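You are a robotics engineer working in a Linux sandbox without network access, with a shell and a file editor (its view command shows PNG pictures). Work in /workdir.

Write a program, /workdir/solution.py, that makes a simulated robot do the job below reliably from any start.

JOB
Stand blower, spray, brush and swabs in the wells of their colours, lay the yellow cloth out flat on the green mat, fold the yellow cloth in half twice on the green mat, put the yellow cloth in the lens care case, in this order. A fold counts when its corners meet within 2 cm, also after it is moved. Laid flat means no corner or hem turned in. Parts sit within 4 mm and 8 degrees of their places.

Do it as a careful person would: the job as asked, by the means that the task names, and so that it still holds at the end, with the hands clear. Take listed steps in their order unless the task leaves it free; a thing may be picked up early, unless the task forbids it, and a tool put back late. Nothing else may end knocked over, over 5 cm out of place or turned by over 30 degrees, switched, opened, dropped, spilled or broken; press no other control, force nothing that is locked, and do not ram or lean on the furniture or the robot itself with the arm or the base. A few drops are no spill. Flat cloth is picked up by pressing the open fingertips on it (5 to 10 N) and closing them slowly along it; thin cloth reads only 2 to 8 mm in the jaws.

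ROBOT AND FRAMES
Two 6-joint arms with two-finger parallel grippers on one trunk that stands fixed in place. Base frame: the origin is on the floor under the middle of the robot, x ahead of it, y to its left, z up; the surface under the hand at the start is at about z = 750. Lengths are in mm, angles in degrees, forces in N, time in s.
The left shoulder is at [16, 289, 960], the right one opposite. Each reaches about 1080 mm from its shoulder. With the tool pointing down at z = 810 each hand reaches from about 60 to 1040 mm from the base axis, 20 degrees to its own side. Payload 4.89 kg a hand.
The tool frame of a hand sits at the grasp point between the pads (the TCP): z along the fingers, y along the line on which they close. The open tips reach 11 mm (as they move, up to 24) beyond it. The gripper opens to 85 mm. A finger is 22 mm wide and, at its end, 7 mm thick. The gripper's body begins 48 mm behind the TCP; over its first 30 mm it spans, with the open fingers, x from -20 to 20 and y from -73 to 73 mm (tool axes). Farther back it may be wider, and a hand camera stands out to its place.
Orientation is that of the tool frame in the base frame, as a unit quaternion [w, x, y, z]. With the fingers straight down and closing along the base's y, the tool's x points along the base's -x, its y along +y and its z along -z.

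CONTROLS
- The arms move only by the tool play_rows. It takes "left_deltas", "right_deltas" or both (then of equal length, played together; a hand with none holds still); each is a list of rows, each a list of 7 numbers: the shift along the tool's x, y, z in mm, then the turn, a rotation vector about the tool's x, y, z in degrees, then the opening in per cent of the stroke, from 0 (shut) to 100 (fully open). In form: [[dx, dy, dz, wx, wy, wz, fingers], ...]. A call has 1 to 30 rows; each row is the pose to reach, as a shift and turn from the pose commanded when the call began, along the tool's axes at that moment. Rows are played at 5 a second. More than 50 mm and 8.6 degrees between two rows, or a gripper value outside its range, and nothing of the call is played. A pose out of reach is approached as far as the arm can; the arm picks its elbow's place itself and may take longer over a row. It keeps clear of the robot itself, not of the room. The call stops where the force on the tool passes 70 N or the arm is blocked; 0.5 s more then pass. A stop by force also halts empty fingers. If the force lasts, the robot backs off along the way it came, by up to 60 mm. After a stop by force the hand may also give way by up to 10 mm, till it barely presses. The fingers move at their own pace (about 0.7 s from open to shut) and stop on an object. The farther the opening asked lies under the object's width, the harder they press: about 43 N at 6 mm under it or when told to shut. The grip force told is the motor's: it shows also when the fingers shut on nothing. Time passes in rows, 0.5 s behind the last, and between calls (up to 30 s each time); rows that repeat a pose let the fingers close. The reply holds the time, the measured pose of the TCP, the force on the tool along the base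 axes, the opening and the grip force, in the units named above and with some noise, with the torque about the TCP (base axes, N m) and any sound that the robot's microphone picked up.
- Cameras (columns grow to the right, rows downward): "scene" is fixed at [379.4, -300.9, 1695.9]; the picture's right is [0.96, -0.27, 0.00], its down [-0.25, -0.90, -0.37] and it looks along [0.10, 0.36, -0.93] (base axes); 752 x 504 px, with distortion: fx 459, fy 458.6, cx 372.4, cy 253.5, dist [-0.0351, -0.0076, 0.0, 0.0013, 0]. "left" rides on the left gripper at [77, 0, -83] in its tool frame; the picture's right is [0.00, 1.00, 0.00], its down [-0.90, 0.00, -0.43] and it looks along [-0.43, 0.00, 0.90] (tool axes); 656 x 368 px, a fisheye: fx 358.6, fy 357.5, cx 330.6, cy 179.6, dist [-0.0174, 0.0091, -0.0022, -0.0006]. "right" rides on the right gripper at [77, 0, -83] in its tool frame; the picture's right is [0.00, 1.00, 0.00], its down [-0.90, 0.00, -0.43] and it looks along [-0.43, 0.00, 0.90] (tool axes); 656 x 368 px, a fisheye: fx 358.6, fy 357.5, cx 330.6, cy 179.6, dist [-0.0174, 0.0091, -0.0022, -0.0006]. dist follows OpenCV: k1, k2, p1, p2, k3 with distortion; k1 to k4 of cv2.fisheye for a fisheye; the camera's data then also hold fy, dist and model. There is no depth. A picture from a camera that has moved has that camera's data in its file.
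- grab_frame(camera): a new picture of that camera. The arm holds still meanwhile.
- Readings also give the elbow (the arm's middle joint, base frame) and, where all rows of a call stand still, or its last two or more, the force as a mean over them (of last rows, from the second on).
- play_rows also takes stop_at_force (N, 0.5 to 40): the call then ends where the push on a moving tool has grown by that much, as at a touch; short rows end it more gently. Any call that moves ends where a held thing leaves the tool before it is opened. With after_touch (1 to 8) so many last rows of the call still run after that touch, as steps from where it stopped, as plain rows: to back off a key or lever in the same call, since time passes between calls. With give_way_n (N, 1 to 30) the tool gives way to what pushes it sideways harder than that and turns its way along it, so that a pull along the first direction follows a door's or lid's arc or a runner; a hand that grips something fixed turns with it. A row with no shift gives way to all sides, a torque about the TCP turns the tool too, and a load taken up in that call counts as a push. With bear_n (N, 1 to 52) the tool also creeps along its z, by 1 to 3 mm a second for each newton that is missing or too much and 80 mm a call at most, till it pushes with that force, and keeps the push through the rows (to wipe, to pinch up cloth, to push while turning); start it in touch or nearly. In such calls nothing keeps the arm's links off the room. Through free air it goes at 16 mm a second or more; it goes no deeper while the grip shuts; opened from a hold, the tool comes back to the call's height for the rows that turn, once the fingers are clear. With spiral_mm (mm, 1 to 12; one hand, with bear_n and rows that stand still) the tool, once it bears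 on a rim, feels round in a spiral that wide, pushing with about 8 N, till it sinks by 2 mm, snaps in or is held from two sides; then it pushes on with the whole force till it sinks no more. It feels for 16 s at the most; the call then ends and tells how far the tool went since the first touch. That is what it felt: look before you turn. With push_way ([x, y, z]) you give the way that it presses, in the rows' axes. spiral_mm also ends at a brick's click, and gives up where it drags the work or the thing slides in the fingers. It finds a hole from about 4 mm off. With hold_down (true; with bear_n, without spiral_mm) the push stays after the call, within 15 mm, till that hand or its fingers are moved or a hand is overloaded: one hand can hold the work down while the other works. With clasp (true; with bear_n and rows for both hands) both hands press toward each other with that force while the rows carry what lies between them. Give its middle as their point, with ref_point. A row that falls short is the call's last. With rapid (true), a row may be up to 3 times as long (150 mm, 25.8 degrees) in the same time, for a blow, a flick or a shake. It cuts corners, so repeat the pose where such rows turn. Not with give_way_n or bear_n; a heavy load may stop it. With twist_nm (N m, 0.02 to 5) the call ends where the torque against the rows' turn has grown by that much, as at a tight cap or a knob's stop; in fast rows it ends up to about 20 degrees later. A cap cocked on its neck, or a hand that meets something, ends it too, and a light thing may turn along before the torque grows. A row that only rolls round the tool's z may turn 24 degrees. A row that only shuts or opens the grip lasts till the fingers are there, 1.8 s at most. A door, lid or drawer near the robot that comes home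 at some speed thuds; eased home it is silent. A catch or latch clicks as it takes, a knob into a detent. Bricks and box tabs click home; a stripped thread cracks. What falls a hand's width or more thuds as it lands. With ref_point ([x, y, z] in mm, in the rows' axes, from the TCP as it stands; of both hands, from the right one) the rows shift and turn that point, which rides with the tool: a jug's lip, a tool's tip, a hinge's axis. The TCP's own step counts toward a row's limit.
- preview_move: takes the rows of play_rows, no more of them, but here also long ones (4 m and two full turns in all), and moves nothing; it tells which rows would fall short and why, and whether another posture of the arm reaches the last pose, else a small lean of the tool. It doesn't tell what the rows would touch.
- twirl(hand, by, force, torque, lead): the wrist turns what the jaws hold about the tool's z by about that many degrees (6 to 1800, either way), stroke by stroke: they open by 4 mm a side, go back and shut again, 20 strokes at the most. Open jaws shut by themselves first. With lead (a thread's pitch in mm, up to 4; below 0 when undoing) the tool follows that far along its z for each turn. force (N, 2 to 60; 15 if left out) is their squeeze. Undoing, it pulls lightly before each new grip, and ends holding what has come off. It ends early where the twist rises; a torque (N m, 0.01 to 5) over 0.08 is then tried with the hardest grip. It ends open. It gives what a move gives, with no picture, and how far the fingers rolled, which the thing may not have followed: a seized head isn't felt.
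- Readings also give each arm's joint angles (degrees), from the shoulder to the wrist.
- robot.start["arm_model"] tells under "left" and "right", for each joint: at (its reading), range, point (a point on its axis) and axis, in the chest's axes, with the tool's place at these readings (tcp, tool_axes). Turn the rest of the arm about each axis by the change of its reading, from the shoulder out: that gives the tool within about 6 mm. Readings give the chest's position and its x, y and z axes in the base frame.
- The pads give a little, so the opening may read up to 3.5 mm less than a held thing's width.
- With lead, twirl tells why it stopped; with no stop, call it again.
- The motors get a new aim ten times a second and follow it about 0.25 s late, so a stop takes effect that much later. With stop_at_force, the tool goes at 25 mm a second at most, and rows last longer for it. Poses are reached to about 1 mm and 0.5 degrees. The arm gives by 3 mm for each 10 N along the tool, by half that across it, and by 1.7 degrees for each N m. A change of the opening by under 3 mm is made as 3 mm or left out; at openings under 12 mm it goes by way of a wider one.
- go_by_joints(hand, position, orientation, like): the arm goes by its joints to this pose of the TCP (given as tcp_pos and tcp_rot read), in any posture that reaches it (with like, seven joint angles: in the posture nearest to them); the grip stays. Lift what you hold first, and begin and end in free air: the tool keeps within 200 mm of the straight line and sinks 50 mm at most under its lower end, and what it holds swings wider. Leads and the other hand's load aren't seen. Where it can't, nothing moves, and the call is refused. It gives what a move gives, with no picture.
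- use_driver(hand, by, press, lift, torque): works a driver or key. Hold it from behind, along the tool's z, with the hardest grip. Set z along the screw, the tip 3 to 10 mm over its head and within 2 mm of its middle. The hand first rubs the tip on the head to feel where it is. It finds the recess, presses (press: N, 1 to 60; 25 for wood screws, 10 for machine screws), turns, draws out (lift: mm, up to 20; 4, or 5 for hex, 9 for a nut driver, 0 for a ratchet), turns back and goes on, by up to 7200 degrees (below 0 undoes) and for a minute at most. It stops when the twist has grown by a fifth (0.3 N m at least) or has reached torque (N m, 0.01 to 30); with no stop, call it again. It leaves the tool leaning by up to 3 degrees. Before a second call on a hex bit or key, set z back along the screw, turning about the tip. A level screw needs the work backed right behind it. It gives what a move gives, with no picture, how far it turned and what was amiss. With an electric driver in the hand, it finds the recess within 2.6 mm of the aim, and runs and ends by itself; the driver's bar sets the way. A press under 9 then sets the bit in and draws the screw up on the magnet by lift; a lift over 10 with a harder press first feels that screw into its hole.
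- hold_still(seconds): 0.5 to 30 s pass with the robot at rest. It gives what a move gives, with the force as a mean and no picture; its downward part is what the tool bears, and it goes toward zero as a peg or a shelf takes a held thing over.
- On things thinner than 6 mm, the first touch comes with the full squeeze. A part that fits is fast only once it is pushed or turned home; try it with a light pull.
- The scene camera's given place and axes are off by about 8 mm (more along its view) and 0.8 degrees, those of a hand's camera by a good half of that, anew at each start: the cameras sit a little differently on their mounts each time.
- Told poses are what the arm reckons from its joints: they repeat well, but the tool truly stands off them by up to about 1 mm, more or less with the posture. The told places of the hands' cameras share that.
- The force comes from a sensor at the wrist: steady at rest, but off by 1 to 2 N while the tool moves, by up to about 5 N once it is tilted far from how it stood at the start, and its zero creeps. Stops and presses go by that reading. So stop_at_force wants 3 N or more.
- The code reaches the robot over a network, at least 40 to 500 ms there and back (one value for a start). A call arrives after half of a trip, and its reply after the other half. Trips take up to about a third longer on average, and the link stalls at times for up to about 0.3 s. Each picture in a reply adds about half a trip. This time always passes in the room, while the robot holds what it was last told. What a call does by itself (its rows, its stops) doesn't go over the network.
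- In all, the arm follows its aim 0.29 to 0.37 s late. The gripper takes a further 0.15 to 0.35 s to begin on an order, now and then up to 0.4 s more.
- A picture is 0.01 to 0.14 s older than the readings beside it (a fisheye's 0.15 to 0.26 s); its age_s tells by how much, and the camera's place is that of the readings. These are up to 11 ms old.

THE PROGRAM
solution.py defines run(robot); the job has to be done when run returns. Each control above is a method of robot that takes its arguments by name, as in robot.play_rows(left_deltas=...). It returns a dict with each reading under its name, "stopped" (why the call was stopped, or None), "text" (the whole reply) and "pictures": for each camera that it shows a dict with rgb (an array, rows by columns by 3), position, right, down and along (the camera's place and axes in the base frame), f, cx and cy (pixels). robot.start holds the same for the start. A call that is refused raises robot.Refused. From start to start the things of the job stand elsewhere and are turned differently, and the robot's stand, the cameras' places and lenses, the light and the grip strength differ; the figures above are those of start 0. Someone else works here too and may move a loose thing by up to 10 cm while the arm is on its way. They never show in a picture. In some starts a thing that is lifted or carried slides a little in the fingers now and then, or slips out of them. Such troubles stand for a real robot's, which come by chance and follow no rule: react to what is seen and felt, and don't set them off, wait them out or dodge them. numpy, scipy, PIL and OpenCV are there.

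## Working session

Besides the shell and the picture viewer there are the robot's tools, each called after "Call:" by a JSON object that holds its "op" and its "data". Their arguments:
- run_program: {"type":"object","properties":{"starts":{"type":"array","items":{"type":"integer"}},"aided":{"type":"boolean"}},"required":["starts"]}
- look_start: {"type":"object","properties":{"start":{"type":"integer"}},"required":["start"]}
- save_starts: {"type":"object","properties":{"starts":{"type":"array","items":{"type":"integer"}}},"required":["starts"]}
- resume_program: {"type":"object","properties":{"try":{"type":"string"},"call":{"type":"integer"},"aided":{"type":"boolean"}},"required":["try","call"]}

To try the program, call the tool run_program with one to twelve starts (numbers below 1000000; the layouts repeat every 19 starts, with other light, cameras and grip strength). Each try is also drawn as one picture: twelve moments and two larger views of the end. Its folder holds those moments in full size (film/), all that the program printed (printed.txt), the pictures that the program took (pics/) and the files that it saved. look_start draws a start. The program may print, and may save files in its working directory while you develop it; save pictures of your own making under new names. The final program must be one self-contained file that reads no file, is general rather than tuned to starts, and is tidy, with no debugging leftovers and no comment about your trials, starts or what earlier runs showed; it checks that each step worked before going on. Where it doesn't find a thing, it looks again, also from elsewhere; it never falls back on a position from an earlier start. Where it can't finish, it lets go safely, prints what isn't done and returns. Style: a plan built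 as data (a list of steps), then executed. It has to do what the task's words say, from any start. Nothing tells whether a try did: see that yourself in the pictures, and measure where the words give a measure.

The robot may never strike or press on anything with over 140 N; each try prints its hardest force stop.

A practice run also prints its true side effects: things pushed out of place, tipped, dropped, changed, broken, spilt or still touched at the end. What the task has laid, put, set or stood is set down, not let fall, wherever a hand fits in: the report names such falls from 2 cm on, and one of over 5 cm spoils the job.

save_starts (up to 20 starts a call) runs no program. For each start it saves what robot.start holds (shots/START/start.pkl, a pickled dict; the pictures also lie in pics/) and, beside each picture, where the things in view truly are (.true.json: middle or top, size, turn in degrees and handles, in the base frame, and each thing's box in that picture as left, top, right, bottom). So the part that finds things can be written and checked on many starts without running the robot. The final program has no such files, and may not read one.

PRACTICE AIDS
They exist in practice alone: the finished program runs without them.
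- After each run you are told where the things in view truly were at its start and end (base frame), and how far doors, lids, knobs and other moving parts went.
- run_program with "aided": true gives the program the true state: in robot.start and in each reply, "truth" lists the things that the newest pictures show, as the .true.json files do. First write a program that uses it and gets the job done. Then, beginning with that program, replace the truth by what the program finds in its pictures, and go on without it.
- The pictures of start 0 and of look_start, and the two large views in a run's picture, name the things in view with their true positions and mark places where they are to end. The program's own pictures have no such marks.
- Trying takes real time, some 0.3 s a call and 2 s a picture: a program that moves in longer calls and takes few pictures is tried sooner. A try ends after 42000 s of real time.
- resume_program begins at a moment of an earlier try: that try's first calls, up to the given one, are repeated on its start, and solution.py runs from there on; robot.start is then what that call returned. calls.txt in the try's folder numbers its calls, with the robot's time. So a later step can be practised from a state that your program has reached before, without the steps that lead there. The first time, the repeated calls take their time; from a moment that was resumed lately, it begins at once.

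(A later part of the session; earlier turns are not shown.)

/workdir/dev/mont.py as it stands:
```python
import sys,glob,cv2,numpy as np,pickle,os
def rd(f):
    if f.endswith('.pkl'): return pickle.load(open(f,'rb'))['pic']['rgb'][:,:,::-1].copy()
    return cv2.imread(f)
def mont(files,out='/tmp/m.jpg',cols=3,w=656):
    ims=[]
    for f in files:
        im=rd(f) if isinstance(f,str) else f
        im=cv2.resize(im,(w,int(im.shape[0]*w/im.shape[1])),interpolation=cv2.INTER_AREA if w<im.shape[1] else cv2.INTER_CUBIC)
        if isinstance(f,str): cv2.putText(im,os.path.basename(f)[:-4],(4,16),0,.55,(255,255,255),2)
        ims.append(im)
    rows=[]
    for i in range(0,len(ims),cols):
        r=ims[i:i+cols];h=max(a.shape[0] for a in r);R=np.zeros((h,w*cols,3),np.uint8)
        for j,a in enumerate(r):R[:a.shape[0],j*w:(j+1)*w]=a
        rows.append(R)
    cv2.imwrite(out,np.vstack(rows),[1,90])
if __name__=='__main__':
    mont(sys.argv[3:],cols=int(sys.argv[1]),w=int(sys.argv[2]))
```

View /tmp/m.jpg

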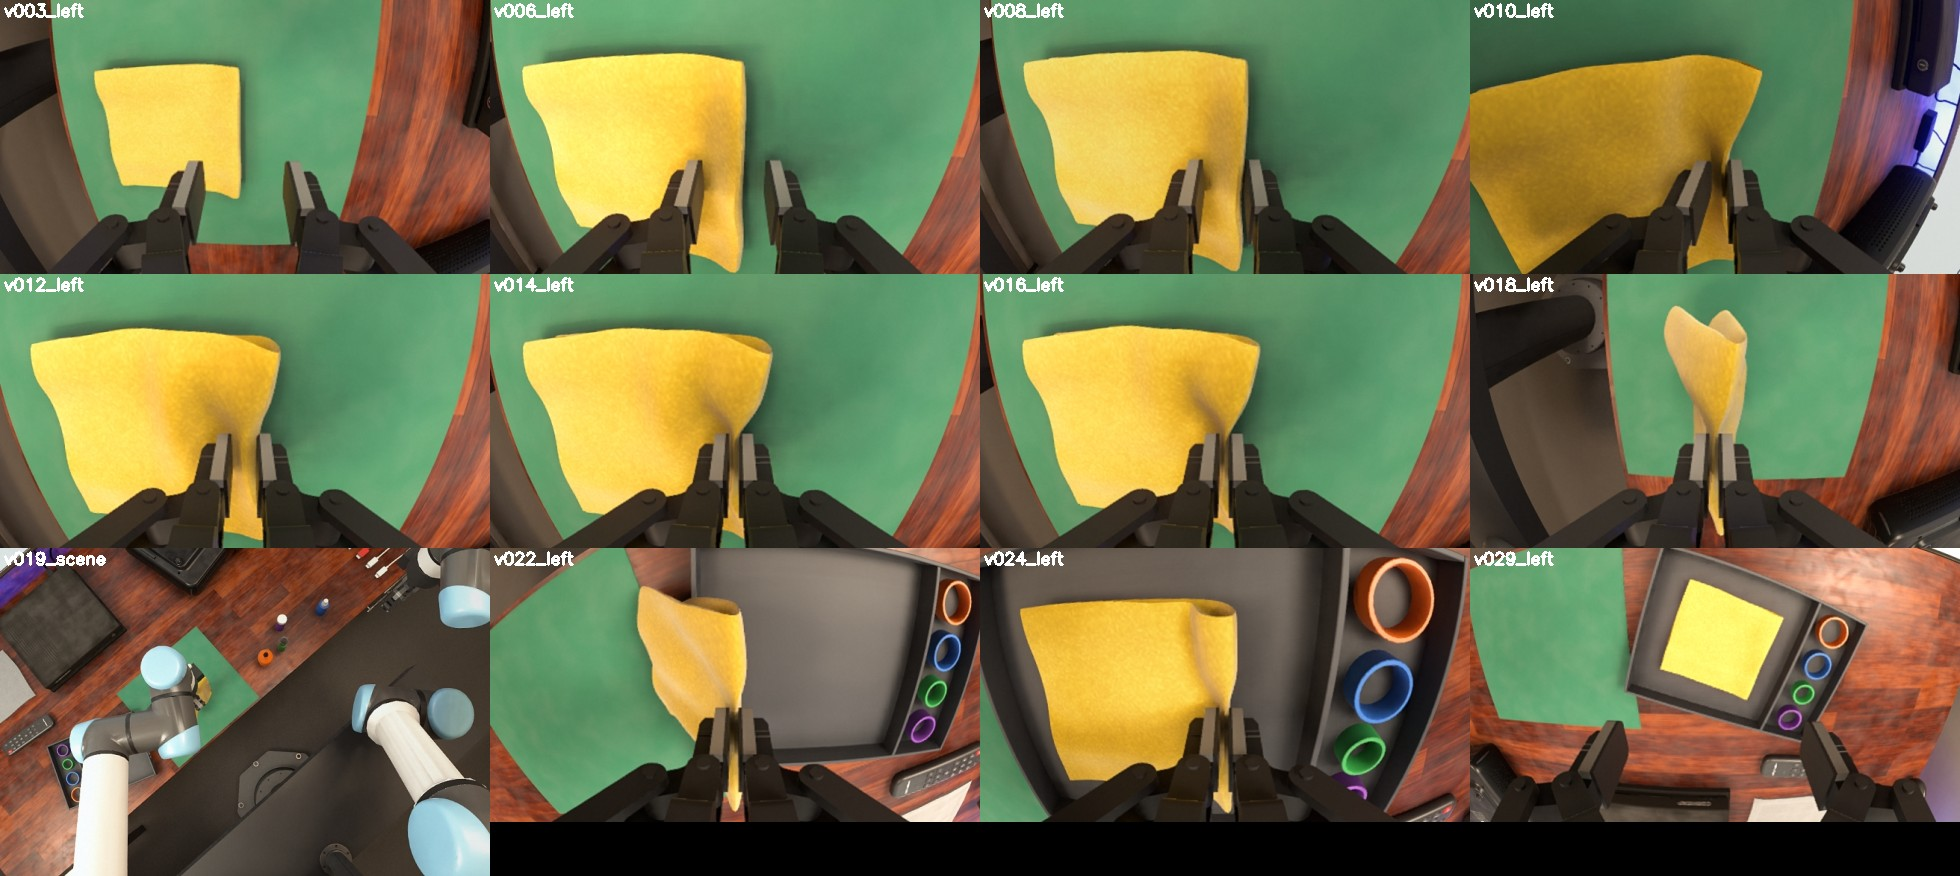

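```bash
cd /workdir/dev
cp -r src src_036; cat e19.py; cat /tmp/mk19.py; cat e18.py | tail -30
```

```text
T1 = dict(kind='T', expose=10, hem_in=3.5, lean=20, slide=0, bias=3)
T2 = dict(kind='T', expose=12, hem_in=5, lean=30, slide=0, bias=3)
T3 = dict(kind='T', expose=7, hem_in=2, lean=20, slide=0, bias=3)
T4 = dict(kind='T', expose=0, hem_in=-4, lean=25, slide=12, bias=3)
S1 = dict(kind='S', expose=0, bias=8, slide=14)
BASE = dict(drag=40, along=False, press=38, force=7)
TABLE = {
 171: ([T1, S1], dict(BASE, take=(22, 6))),
 172: ([T2, T4], dict(BASE, press=26, drag=28, take=(14, 0))),
 173: ([S1, T1], dict(BASE, along=True, press=26, drag=28, take=(22, 6))),
 174: ([T1, T4], dict(BASE, force=12, take=(14, 0))),
 175: ([T1, S1], dict(BASE, force=4, take=(14, 4))),
 176: ([T4, T2], dict(BASE, drag=28, take=(22, 6))),
 178: ([T3, S1], dict(BASE, along=True, press=16, drag=28, take=(14, 0))),
 179: ([S1, T2], dict(BASE, press=20, drag=28, take=(14, 4))),
 180: ([T2, S1], dict(BASE, take=(14, 4))),
 181: ([T4, T1], dict(BASE, along=True, press=40, force=10, take=(22, 6))),
 182: ([S1, T3], dict(BASE, drag=28, force=12, take=(14, 0))),
 183: ([T1, T2], dict(BASE, drag=28, take=(22, 6))),
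}
class Late(BaseException): pass
_play = Rig.play
def _timed(s, rows, options):
    if time.time() - T0 > 4500: raise Late
    return _play(s, rows, options)
Rig.play = _timed
def hold_T(b, fold, hem, across):
    rig = b.rig; more = 11 * unit(V['lean'])[0]
    grips = facing(fold - across * (V['fold_in'] + more), hem + across * (V['hem_in'] + more), 40., V['lean'])
    still_there(b, grips); touch_down(rig, grips, 7); spy(rig, 'right'); ct('pressed')
    if V['slide']: rig.go('right', rig.changed('right', pos=rig.aim['right'].pos + at(across * V['slide'], 0)), step=3, hold=1, bear_n=6); spy(rig, 'right'); ct('slid')
    return shut_on_cloth(rig, HANDS, 7)
def hold_S(b, fold, hem, across):
    rig = b.rig; yaw = heading(across) - 90; b.park('left')
    touch_down(rig, {'right': Pose(at(hem + across * 9, CLEAR_Z), yaw, 34., across * 4)}, 5)
    rig.go('right', rig.changed('right', pos=rig.aim['right'].pos + at(across * V['slide'], 0)), step=4, hold=1, bear_n=5); spy(rig, 'right')
    rig.go('right', *[rig.changed('right', gap=g) for g in (25, 17, 8, 0)], bear_n=5)
    p = rig.aim['right']; rig.go('right', rig.changed('right', 4), standing(p._replace(lean=across * 32), tip_of(p), MAT_Z + 4), step=10, hold=1); note('SCOOP', rig.width('right')); spy(rig, 'right')
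    rig.go('left', *rig.over('left', Pose(at(fold + across * 25, 930), yaw, 34.), 960))
    take_fold(rig, 'left', fold, across, yaw)
    rig.move({h: [rig.changed(h, 10)] for h in HANDS}, hold=1)
    return all(rig.pinches(h) for h in HANDS)
def fold2(b, variants):
    rig = b.rig
    for k, variant in enumerate(variants):
        V.update(variant); note('FOLD2', variant)
        fold, hem = crease_ends(b.cloth); across = unit(heading(fold - hem)); note('ENDS', fold, hem)
        held = (hold_T if V['kind'] == 'T' else hold_S)(b, fold, hem, across)
        rig.move({h: [rig.changed(h, 45)] for h in HANDS}, step=15, hold=2); spy(rig, 'right'); spy(rig, 'left'); oc = ct('lifted')
        sides = np.sort(norm(oc - np.roll(oc, -1, 0))) if oc is not None else [0, 0, 0, 0]
        both = sides[3] < 232; note('LIFT', held, both, sides, [rig.width(h) for h in HANDS])
        if held and (both or k == len(variants) - 1): break
        release(rig, HANDS, 40, height=4); see_cloth(b, b.cloth.middle); note('GAPS put back', gaps(ct('back')), b.cloth.size)
        if not is_strip(b.cloth): raise Spoiled
    else: raise Spoiled
    packet = drape(b, 0, b.on_mat(-25, HOME_Y), 8); note('GAPS fold2', gaps(ct('fold2')), packet.size)
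    if not is_packet(packet): raise Spoiled
def run(robot):
    global ROUNDS
    b = Bench(Spy(robot)); variants, more = TABLE[START]; V.update(tol=36, **more); note('V', more); ROUNDS = 8
    try:
        survey(b); make_room(b)
        for cycle in range(3):
            try:
                try: lay_flat(b)
                except Trouble as e:
                    note('NOT FLAT', e)
                    if not is_flat(see_cloth(b, b.cloth.middle), 14): continue
                save_state(b, f'flat{cycle}'); V.update(variants[0]); fold_once(b); save_state(b, f'strip{cycle}')
                fold2(b, variants); save_state(b, f'packet{cycle}')
                pack(b); note('PACKED'); save_state(b, f'tray{cycle}')
            except (Spoiled, Slipped, Blocked, Trouble, robot.Refused) as e:
                note('SETBACK', repr(e), traceback.format_exc()[-300:])
                if not isinstance(e, Spoiled): give_up_hold(b)
            variants = variants[::-1]
    except Late: note('LATE')
    except BaseException: note(traceback.format_exc()); print('exception')
import sys; sys.argv=['x','171']; sys.path.insert(0,'/workdir/dev')
from mock import *
exec(open('/workdir/dev/e19.py').read(), lib.__dict__)
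path='/workdir/runs/007_start64/state_room.pkl'
def bench(shapes):
    m=Mock(shapes,pickle.load(open(path,'rb'))['readings']); b=load_state(Spy(m),path); b.rig.mounts={}; return b,m
lib.locate_case=lambda bench,hand,view=None: bench.case
lib.find_case=lambda *a: None
V0=dict(V)
def stage(f,shapes,pushes=()):
    b,m=bench(shapes); pushes=list(pushes); di=lib.smooth
    def d(*a): di(*a); m.shapes=pushes.pop(0)
    lib.smooth=d
    if f is not lay_flat: see_cloth(b,shapes[0].mean(0))
    f(b); lib.smooth=di; print('done',f.__name__,round(DEV['t']),end='; '); import shutil; shutil.copy('log.txt',f'log_{f.__name__}.txt')
for st in (171,173,176,178):
    vs,more=lib.TABLE[st]; V.update(V0); V.update(tol=36,**more); V.update(vs[0]); print('\n',st,end=' ')
    stage(lay_flat,[rec('007_start64/v117'),rec('007_start49/v161'),box_corners([564,2],[232,246],2)],[[box_corners([545,2],[246,246],1)]])
    stage(fold_once,[box_corners([545,2],[246,246],1),box_corners([545,6],[128,246],35)])
    def f2(b): lib.fold2(b,vs)
    stage(f2,[box_corners([545,6],[128,246],35),box_corners([520,-4],[126,126],1)])
    b,m=bench([0]); tray=on_case(b.case,TRAY_MIDDLE)
    stage(pack,[box_corners([520,-4],[126,126],1),box_corners(tray,[126,126],b.case.angle)])
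stage(fold_again,[box_corners([545,6],[128,246],35),box_corners([520,-4],[126,126],1)])
            note('TROUBLE', e, traceback.format_exc()[-500:]); print('trouble', e)
            if f is lay_flat and not is_flat(see_cloth(b, b.cloth.middle), 8, 22): raise
            if f is not lay_flat: clear_hands(b)
    return g
TABLE = {
 152: dict(flat='S', draw='slow', fold1='arc', over=14, dig=0, lean2=30, open=24., pack='F'),
 153: dict(flat='B', draw='slow', fold1='comb', over=14, dig=8, lean2=0, open=40., pack='A'),
 154: dict(flat='S', draw='fast', fold1='comb', over=11, dig=8, lean2=30, open=24., pack='A', topple=(3, 'mat')),
 155: dict(flat='S', draw='close', fold1='arc', over=14, dig=0, lean2=None, more=20, open=40., pack='F'),
 156: dict(flat='B', draw='close', fold1='arc', over=11, dig=8, lean2=0, open=24., pack='F', topple=(0, 'mat')),
 157: dict(flat='S', draw='slow', fold1='comb', over=14, dig=0, lean2=30, more=15, open=40., pack='A'),
 159: dict(flat='S', draw='close', fold1='arc', over=17, dig=0, lean2=0, open=24., pack='A'),
 160: dict(flat='S', draw='fast', fold1='arc', over=14, dig=8, lean2=30, open=40., pack='F'),
 162: dict(flat='B', draw='fast', fold1='arc', over=14, dig=8, lean2=None, more=20, open=24., pack='A'),
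 164: dict(flat='S', draw='slow', fold1='comb', over=11, dig=0, lean2=0, open=40., pack='F', topple=(2, 'tray')),
 168: dict(flat='B', draw='slow', fold1='arc', over=17, dig=8, lean2=30, more=15, open=24., pack='F'),
 170: dict(flat='S', draw='close', fold1='comb', over=14, dig=0, lean2=30, open=24., pack='A'),
}
class Late(BaseException): pass
_play = Rig.play
def _timed(s, rows, options):
    if time.time() - T0 > 5700: raise Late
    return _play(s, rows, options)
Rig.play = _timed
def run(robot):
    global SETBACKS, ROUNDS, ITEM_TRIES
    b = Bench(Spy(robot)); V.update(tol=36, **TABLE[START]); note('V', V); SETBACKS = 0; ROUNDS = 10; ITEM_TRIES = 4
    plan = [s._replace(action=lenient(s.action, ITEMS[k - 1] if 1 <= k <= 4 else None)) if 1 <= k <= 7 else s for k, s in enumerate(PLAN)]
    try: print(len(execute(b, plan)), 'left'); b.park(*HANDS)
    except BaseException: note(traceback.format_exc()); print('exception')
```

```bash
cd /workdir/runs; for d in 025_start*; do echo == $d; grep -E "outline|TAUT|DRAW|TRUE seen|MISHAP|GAPS fold1" $d/log.txt | head -24 | sed 's/array//g; s/  */ /g; s/\.0\b//g' | grep -E "TRUE seen|TAUT|DRAW left|MISHAP|fold1" | sed 's/\[\[.*\]\] open/open/' | cut -c1-110; done
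```

```text
== 025_start171
[32 74.4|312] TRUE seen open 0.39 top 800 sides [86, 137, 212, 119]
[44 102.1|610] TRUE seen open 0.52 top 794 sides [146, 148, 194, 189]
[51 131.6|875] TAUT 197.2 1.9 2.4 lay 0
[58 147.1|1012] TRUE seen open 0.99 top 767 sides [242, 230, 242, 247]
[58 147.1|1012] DRAW left [430.75 162.12] [-18.75 6.88]
[66 166.3|1116] TRUE seen open 1 top 759 sides [240, 245, 245, 246]
[84 207.1|1462] TRUE seen open 0.52 top 769 sides [240, 22, 247, 23]
[84 207.1|1462] GAPS fold1 [240, 258, 23, 22, 228, 247] [128.33 259.18] 37.4
[106 252.2|1950] TRUE seen open 0.4 top 779 sides [36, 75, 83, 126]
[109 254.8|1960] TRUE seen open 0.4 top 779 sides [36, 75, 83, 126]
[120 282|2220] TRUE seen open 0.4 top 775 sides [20, 78, 86, 146]
[131 305.1|2355] TRUE seen open 0.4 top 775 sides [22, 77, 85, 144]
[142 341.4|2665] TRUE seen open 0.38 top 775 sides [19, 82, 79, 140]
== 025_start172
[32 69.4|288] TRUE seen open 0.4 top 795 sides [85, 115, 210, 152]
[44 96.2|561] TRUE seen open 0.52 top 783 sides [217, 102, 159, 199]
[51 113.4|705] TAUT 173.3 1.6 2.4 lay 0
[61 130.4|801] TRUE seen open 0.97 top 770 sides [238, 226, 240, 246]
[61 130.4|801] DRAW left [425.25 119.04] [-14.03 0.3 ]
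[69 146.7|887] TRUE seen open 1 top 760 sides [245, 241, 244, 244]
[87 180.2|1143] TRUE seen open 0.52 top 771 sides [244, 23, 246, 37]
[87 180.2|1143] GAPS fold1 [244, 264, 37, 23, 225, 246] [136.83 265.46] 34.57
[90 182.2|1151] TRUE seen open 0.52 top 771 sides [244, 23, 246, 37]
[101 209.1|1370] TRUE seen open 0.53 top 771 sides [245, 20, 246, 42]
[108 228.3|1563] TAUT 227.7 2.4 2.4 lay 0
[118 245.8|1727] TRUE seen open 0.53 top 769 sides [244, 23, 248, 37]
[125 266.9|1949] TAUT 225.1 2.4 2.9 lay 0
[135 283.8|2093] TRUE seen open 0.54 top 774 sides [244, 28, 245, 34]
== 025_start173
[32 79.2|302] TRUE seen open 0.33 top 797 sides [94, 71, 167, 109]
[44 107.1|567] TRUE seen open 0.37 top 796 sides [122, 72, 185, 139]
[51 128.6|746] TAUT 162 2.4 2 lay 0
[61 148.7|879] TRUE seen open 0.9 top 777 sides [241, 222, 175, 237]
[68 168.8|1036] TAUT 218 2.4 2.4 lay 180
[75 183.5|1115] TRUE seen open 0.94 top 769 sides [243, 230, 218, 233]
[82 210.9|1344] TAUT 211.7 2 2.4 lay 0
[92 230.8|1501] TRUE seen open 0.96 top 768 sides [242, 240, 184, 229]
[92 230.8|1501] DRAW left [494.83 156.06] [-28. 12.94]
[100 247.6|1613] TRUE seen open 0.98 top 777 sides [243, 243, 211, 232]
[100 247.6|1613] DRAW left [470.03 168.37] [-14. 0.63]
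[108 263.5|1713] TRUE seen open 0.99 top 767 sides [243, 243, 237, 237]
[126 308.5|2165] TRUE seen open 0.51 top 768 sides [15, 236, 13, 244]
[126 308.5|2165] GAPS fold1 [15, 245, 244, 236, 236, 13] [126.81 251.48] 35.46
== 025_start174
[32 76.8|307] TRUE seen open 0.36 top 811 sides [89, 108, 186, 154]
[44 106.1|596] TRUE seen open 0.48 top 794 sides [77, 161, 225, 198]
[51 127.2|742] TAUT 203.31 2.3 2.3 lay 0
[58 143.1|844] TRUE seen open 0.92 top 769 sides [238, 207, 242, 230]
[58 143.1|844] DRAW left [594.18 170.57] [-32.18 -1.57]
[66 162.4|955] TRUE seen open 0.99 top 766 sides [236, 242, 243, 233]
[66 162.4|955] DRAW left [577.44 168.04] [-15.44 0.96]
[74 179.8|1038] TRUE seen open 0.99 top 771 sides [238, 242, 244, 226]
[81 202.7|1214] TAUT 217.1 2.9 2.3 lay 0
[88 218.3|1338] TRUE seen open 0.96 top 767 sides [238, 242, 235, 232]
[88 218.3|1338] DRAW left [595.68 169.51] [-33.68 -0.51]
[96 237.3|1447] TRUE seen open 0.99 top 763 sides [242, 243, 241, 238]
[96 237.3|1447] DRAW left [570.66 168.79] [-14. 0.21]
== 025_start175
[17 47.7|218] TRUE seen open 0.35 top 802 sides [85, 89, 180, 111]
[29 72.3|452] TRUE seen open 0.41 top 802 sides [118, 127, 149, 155]
[36 95|711] TAUT 140.51 2 2.4 lay 0
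[46 114.8|845] TRUE seen open 0.82 top 785 sides [183, 229, 145, 189]
[53 141|1094] TAUT 222.12 2.8 2 lay 0
[63 159.8|1247] TRUE seen open 0.86 top 787 sides [186, 234, 193, 244]
[70 178.9|1376] TAUT 216.1 2.4 2.4 lay 180
[77 193.1|1479] TRUE seen open 0.94 top 768 sides [219, 242, 229, 247]
[77 193.1|1479] DRAW left [592.48 216.6 ] [34.52 2.4 ]
[85 211|1580] TRUE seen open 0.99 top 767 sides [239, 241, 245, 249]
[103 252.8|1983] TRUE seen open 0.51 top 767 sides [4, 248, 8, 247]
[103 252.8|1983] GAPS fold1 [4, 251, 247, 248, 243, 8] [125.43 253.58] 35.1
[125 298.5|2464] TRUE seen open 0.32 top 786 sides [101, 11, 81, 30]
[128 301.3|2472] TRUE seen open 0.32 top 786 sides [101, 11, 81, 30]
== 025_start176
[32 71|299] TRUE seen open 0.38 top 798 sides [97, 128, 168, 142]
[44 99|583] TRUE seen open 0.49 top 790 sides [160, 73, 147, 128]
[51 116.9|756] TAUT 162.81 2.6 2.3 lay 180
[58 130.6|859] TRUE seen open 0.81 top 792 sides [163, 234, 239, 167]
[65 147.8|1014] TAUT 216.1 2.3 2.3 lay 0
[72 162.7|1121] TRUE seen open 0.96 top 768 sides [238, 231, 244, 234]
[72 162.7|1121] DRAW left [541.96 170.24] [-28. -1.24]
[80 179.7|1197] TRUE seen open 0.98 top 769 sides [238, 227, 246, 221]
[87 196.7|1319] TAUT 218.21 2.3 2.3 lay 0
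[94 211.7|1431] TRUE seen open 0.96 top 768 sides [240, 233, 245, 233]
[94 211.7|1431] DRAW left [542.86 169. ] [-28. 0.]
[102 229.1|1526] TRUE seen open 0.97 top 768 sides [233, 224, 247, 228]
[109 246.1|1677] TAUT 217.1 2.3 2.3 lay 0
[116 261|1794] TRUE seen open 0.96 top 767 sides [243, 234, 245, 234]
== 025_start178
[32 69.9|264] TRUE seen open 0.35 top 810 sides [94, 135, 207, 120]
[44 97.4|573] TRUE seen open 0.33 top 795 sides [106, 96, 150, 136]
[51 116|743] TAUT 175.81 2.3 2.3 lay 0
[61 133.2|856] TRUE seen open 0.83 top 772 sides [181, 236, 174, 238]
[68 152.7|1027] TAUT 207.4 2.3 2.3 lay 0
[75 167.3|1128] TRUE seen open 0.96 top 768 sides [232, 244, 230, 246]
[75 167.3|1128] DRAW left [444.2 117.89] [-28. 2.]
[83 180.4|1195] TRUE seen open 1 top 761 sides [242, 245, 242, 247]
[101 218|1535] TRUE seen open 0.52 top 766 sides [6, 245, 4, 245]
[101 218|1535] GAPS fold1 [6, 249, 245, 245, 242, 4] [125.83 251.07] 34.81
[123 259.6|2016] TRUE seen open 0.39 top 798 sides [133, 43, 147, 10]
[126 261.9|2026] TRUE seen open 0.39 top 798 sides [133, 43, 147, 10]
[133 283.5|2264] TAUT 208.7 2.3 3.3 lay 0
[140 299.2|2405] TRUE seen open 0.54 top 767 sides [244, 34, 241, 17]
== 025_start179
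[32 80.4|313] TRUE seen open 0.37 top 803 sides [88, 136, 212, 110]
[44 111.1|607] TRUE seen open 0.45 top 786 sides [76, 132, 160, 160]
[51 131.9|765] TAUT 171.2 1.9 1.9 lay 0
[58 148.1|876] TRUE seen open 0.96 top 767 sides [243, 221, 236, 246]
[58 148.1|876] DRAW left [376.68 169.05] [-15.68 -2.05]
[66 167.4|987] TRUE seen open 1 top 761 sides [241, 241, 243, 248]
[84 211.8|1349] TRUE seen open 0.52 top 768 sides [238, 13, 246, 6]
[84 211.8|1349] GAPS fold1 [238, 245, 6, 13, 239, 246] [127.47 249.22] 32.72
[110 273.2|2000] TRUE seen open 0.23 top 797 sides [120, 92, 45, 9]
[117 293.7|2218] TAUT 197.8 2.6 3.2 lay 180
[127 312.4|2351] TRUE seen open 0.79 top 781 sides [206, 155, 239, 237]
[134 332.1|2477] TAUT 216.5 2.6 2.6 lay 0
[141 348.2|2611] TRUE seen open 0.95 top 769 sides [238, 226, 244, 232]
[148 370.4|2779] TAUT 212.8 2.6 2.6 lay 0
[155 386.6|2889] TRUE seen open 0.96 top 767 sides [224, 240, 237, 241]
== 025_start180
[32 82.5|337] TRUE seen open 0.43 top 801 sides [95, 127, 211, 135]
[44 109|606] TRUE seen open 0.49 top 788 sides [99, 164, 149, 166]
[51 130|783] TAUT 161 2.8 2.4 lay 0
[61 152|960] TRUE seen open 0.77 top 774 sides [162, 228, 144, 238]
[68 174.1|1121] TAUT 210.71 2.8 2.4 lay 0
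[75 190.4|1243] TRUE seen open 0.95 top 768 sides [235, 242, 228, 245]
[75 190.4|1243] DRAW left [545.46 167.42] [-33.46 1.58]
[83 210.2|1334] TRUE seen open 0.99 top 763 sides [243, 245, 244, 242]
[101 255.7|1779] TRUE seen open 0.51 top 780 sides [22, 244, 17, 247]
[101 255.7|1779] GAPS fold1 [22, 263, 247, 244, 227, 17] [123.48 262.66] 33.8
[104 258.9|1790] TRUE seen open 0.51 top 780 sides [22, 244, 17, 247]
[111 280.9|2008] TAUT 220.6 2.8 2.8 lay 0
[121 300.9|2171] TRUE seen open 0.54 top 777 sides [49, 245, 31, 227]
[135 332.9|2411] TRUE seen open 0.53 top 779 sides [65, 240, 26, 241]
== 025_start181
[17 46.3|204] TRUE seen open 0.38 top 804 sides [91, 144, 210, 114]
[29 74.2|484] TRUE seen open 0.45 top 789 sides [143, 120, 149, 166]
[36 96.1|717] TAUT 159.71 2.2 1.4 lay 0
[46 113.8|825] TRUE seen open 0.96 top 763 sides [238, 246, 178, 207]
[46 113.8|825] DRAW left [525.28 136.56] [-14.28 -7.14]
[54 127|908] TRUE seen open 0.96 top 772 sides [237, 245, 181, 216]
[54 127|908] DRAW left [514.05 132.98] [-14. -7.]
[62 139.2|992] TRUE seen open 0.96 top 773 sides [238, 246, 186, 220]
[69 158.6|1104] TAUT 217.52 2.5 2.5 lay 0
[79 175.9|1227] TRUE seen open 0.96 top 768 sides [231, 243, 233, 241]
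[79 175.9|1227] DRAW left [548.36 113.58] [-37.36 5.42]
[87 190.5|1300] TRUE seen open 1 top 760 sides [242, 245, 244, 245]
[105 229.9|1687] TRUE seen open 0.51 top 770 sides [9, 244, 20, 233]
== 025_start182
[32 69.5|291] TRUE seen open 0.37 top 808 sides [89, 152, 186, 93]
[44 92.6|513] TRUE seen open 0.45 top 785 sides [108, 124, 162, 178]
[51 110.6|697] TAUT 159.3 2.1 2.1 lay 0
[58 125.5|816] TRUE seen open 0.81 top 772 sides [155, 242, 202, 180]
[65 144.9|946] TAUT 219.2 2.3 2.3 lay 0
[72 159.7|1068] TRUE seen open 0.96 top 771 sides [235, 244, 223, 236]
[79 176.6|1193] TAUT 220.3 2.3 2.3 lay 0
[86 191.8|1302] TRUE seen open 0.95 top 771 sides [235, 245, 223, 237]
[93 215.8|1530] TAUT 213.5 2.1 2.3 lay 0
[100 230.5|1670] TRUE seen open 0.99 top 771 sides [242, 248, 236, 223]
[107 250|1819] TAUT 219.3 2.3 2.3 lay 0
[114 264.9|1941] TRUE seen open 0.96 top 771 sides [234, 243, 223, 235]
[121 290.1|2147] TAUT 214.11 7.1 2.3 lay 0
[128 305|2275] TRUE seen open 0.97 top 770 sides [236, 241, 233, 225]
[135 328.6|2473] TAUT 218.62 2.3 2.3 lay 0
[142 343.4|2611] TRUE seen open 0.95 top 771 sides [220, 241, 227, 236]
== 025_start183
[17 45.4|191] TRUE seen open 0.34 top 795 sides [94, 110, 168, 138]
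[29 72|440] TRUE seen open 0.48 top 785 sides [185, 31, 158, 179]
[36 93.2|672] TAUT 147.53 2.4 2.4 lay 180
[43 106.7|756] TRUE seen open 0.8 top 788 sides [223, 235, 234, 173]
[50 128.6|903] TAUT 210.51 2.4 2.4 lay 0
[57 143.5|1031] TRUE seen open 0.96 top 768 sides [233, 242, 231, 237]
[57 143.5|1031] DRAW left [445.68 208.83] [-28. 10.17]
[65 160.6|1104] TRUE seen open 0.99 top 764 sides [242, 240, 245, 238]
[65 160.6|1104] DRAW left [418.97 216.51] [-14. 2.49]
[73 176.7|1196] TRUE seen open 1 top 759 sides [243, 242, 245, 242]
[91 215.2|1540] TRUE seen open 0.52 top 776 sides [39, 245, 26, 244]
[91 215.2|1540] GAPS fold1 [39, 269, 244, 245, 219, 26] [125.46 264.98] 31.48
[94 217.4|1550] TRUE seen open 0.52 top 776 sides [39, 245, 26, 244]
[101 240.1|1804] TAUT 219.1 3.1 5.3 lay 0
```

```bash
cd /workdir/runs; grep -E "outline|TRUE seen" 025_start182/log.txt | sed -n 7,16p | sed 's/array//g; s/  */ /g; s/\.0\b//g' | cut -c1-260; grep -E "outline|TRUE seen" 025_start176/log.txt | sed -n 7,12p | sed 's/array//g; s/  */ /g; s/\.0\b//g' | cut -c1-260; python3 ../dev/mont.py 4 490 025_start182/v07[12]*.pkl 025_start182/v08[56]*.pkl 025_start182/v{099,100}*.pkl 025_start182/v11[34]*.pkl
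```

```text
[72 159.7|1068] TRUE seen [[445, -79, 754], [680, -76, 757], [676, 168, 756], [454, 156, 771]] open 0.96 top 771 sides [235, 244, 223, 236]
[72 159.7|1068] outline area 0.96 [562.4 42. ] [238.8 248. ] 0 [([446, -77], 94, 0.9, 1), ([681, -79], 90, 1.6, 4), ([677, 165], 90, 1.4, 2), ([460, 164], 117, 2.2, 10)]
[86 191.8|1302] TRUE seen [[445, -77, 755], [680, -72, 756], [675, 173, 755], [453, 159, 771]] open 0.95 top 771 sides [235, 245, 223, 237]
[86 191.8|1302] outline area 0.96 [561.76 45.96] [239.47 248.12] 0.67 [([446, -75], 93, 0.8, 1), ([682, -75], 89, 2.4, 4), ([677, 170], 91, 1.3, 3), ([459, 167], 115, 2.1, 11)]
[100 230.5|1670] TRUE seen [[675, -71, 753], [678, 171, 756], [430, 156, 753], [453, -78, 771]] open 0.99 top 771 sides [242, 248, 236, 223]
[100 230.5|1670] outline area 1 [560.93 43.23] [250.26 248.49] 2.44 [([445, -74], 112, 2, 8), ([677, -74], 95, 1.3, 4), ([680, 173], 85, 0.7, 3), ([431, 156], 92, 0.4, 1)]
[114 264.9|1941] TRUE seen [[446, -70, 757], [680, -73, 753], [675, 170, 753], [453, 164, 771]] open 0.96 top 771 sides [234, 243, 223, 235]
[114 264.9|1941] outline area 0.95 [561.66 49.92] [238.45 248.25] 0.6 [([447, -68], 98, 0.5, 2), ([682, -72], 87, 2, 2), ([676, 173], 92, 1.6, 4), ([459, 172], 115, 2.3, 10)]
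[128 305|2275] TRUE seen [[678, -72, 754], [684, 164, 756], [443, 160, 753], [454, -72, 770]] open 0.97 top 770 sides [236, 241, 233, 225]
[128 305|2275] outline area 0.97 [566.08 45.5 ] [250.09 248.8 ] 0.07 [([446, -68], 113, 2, 8), ([680, -77], 91, 1.6, 5), ([695, 160], 66, 0.9, 12), ([444, 161], 103, 0.5, 2)]
[72 162.7|1121] TRUE seen [[543, 169, 753], [547, -69, 753], [778, -76, 753], [777, 168, 754]] open 0.96 top 768 sides [238, 231, 244, 234]
[72 162.7|1121] outline area 0.97 [661.28 47.06] [240.41 251.1 ] 0.25 [([544, -70], 89, 0.3, 2), ([782, -78], 83, 1.2, 4), ([781, 170], 90, 1.5, 4), ([541, 170], 85, 0.3, 1)]
[80 179.7|1197] TRUE seen [[541, 167, 753], [542, -71, 753], [769, -78, 753], [762, 168, 753]] open 0.98 top 769 sides [238, 227, 246, 221]
[80 179.7|1197] outline area 0.98 [645.5 46.5] [245. 251.] 0 [([541, -76], 123, 2.5, 5), ([767, -78], 90, 0.7, 2), ([761, 170], 97, 0.9, 2), ([536, 167], 91, 1, 4)]
[94 211.7|1431] TRUE seen [[544, 168, 753], [546, -72, 753], [779, -79, 753], [777, 166, 754]] open 0.96 top 768 sides [240, 233, 245, 233]
[94 211.7|1431] outline area 0.98 [661.93 44.92] [239.95 252.02] 0.05 [([544, -73], 94, 0.5, 1), ([782, -80], 87, 1.1, 3), ([781, 168], 91, 1.5, 5), ([542, 168], 87, 0.7, 1)]
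```

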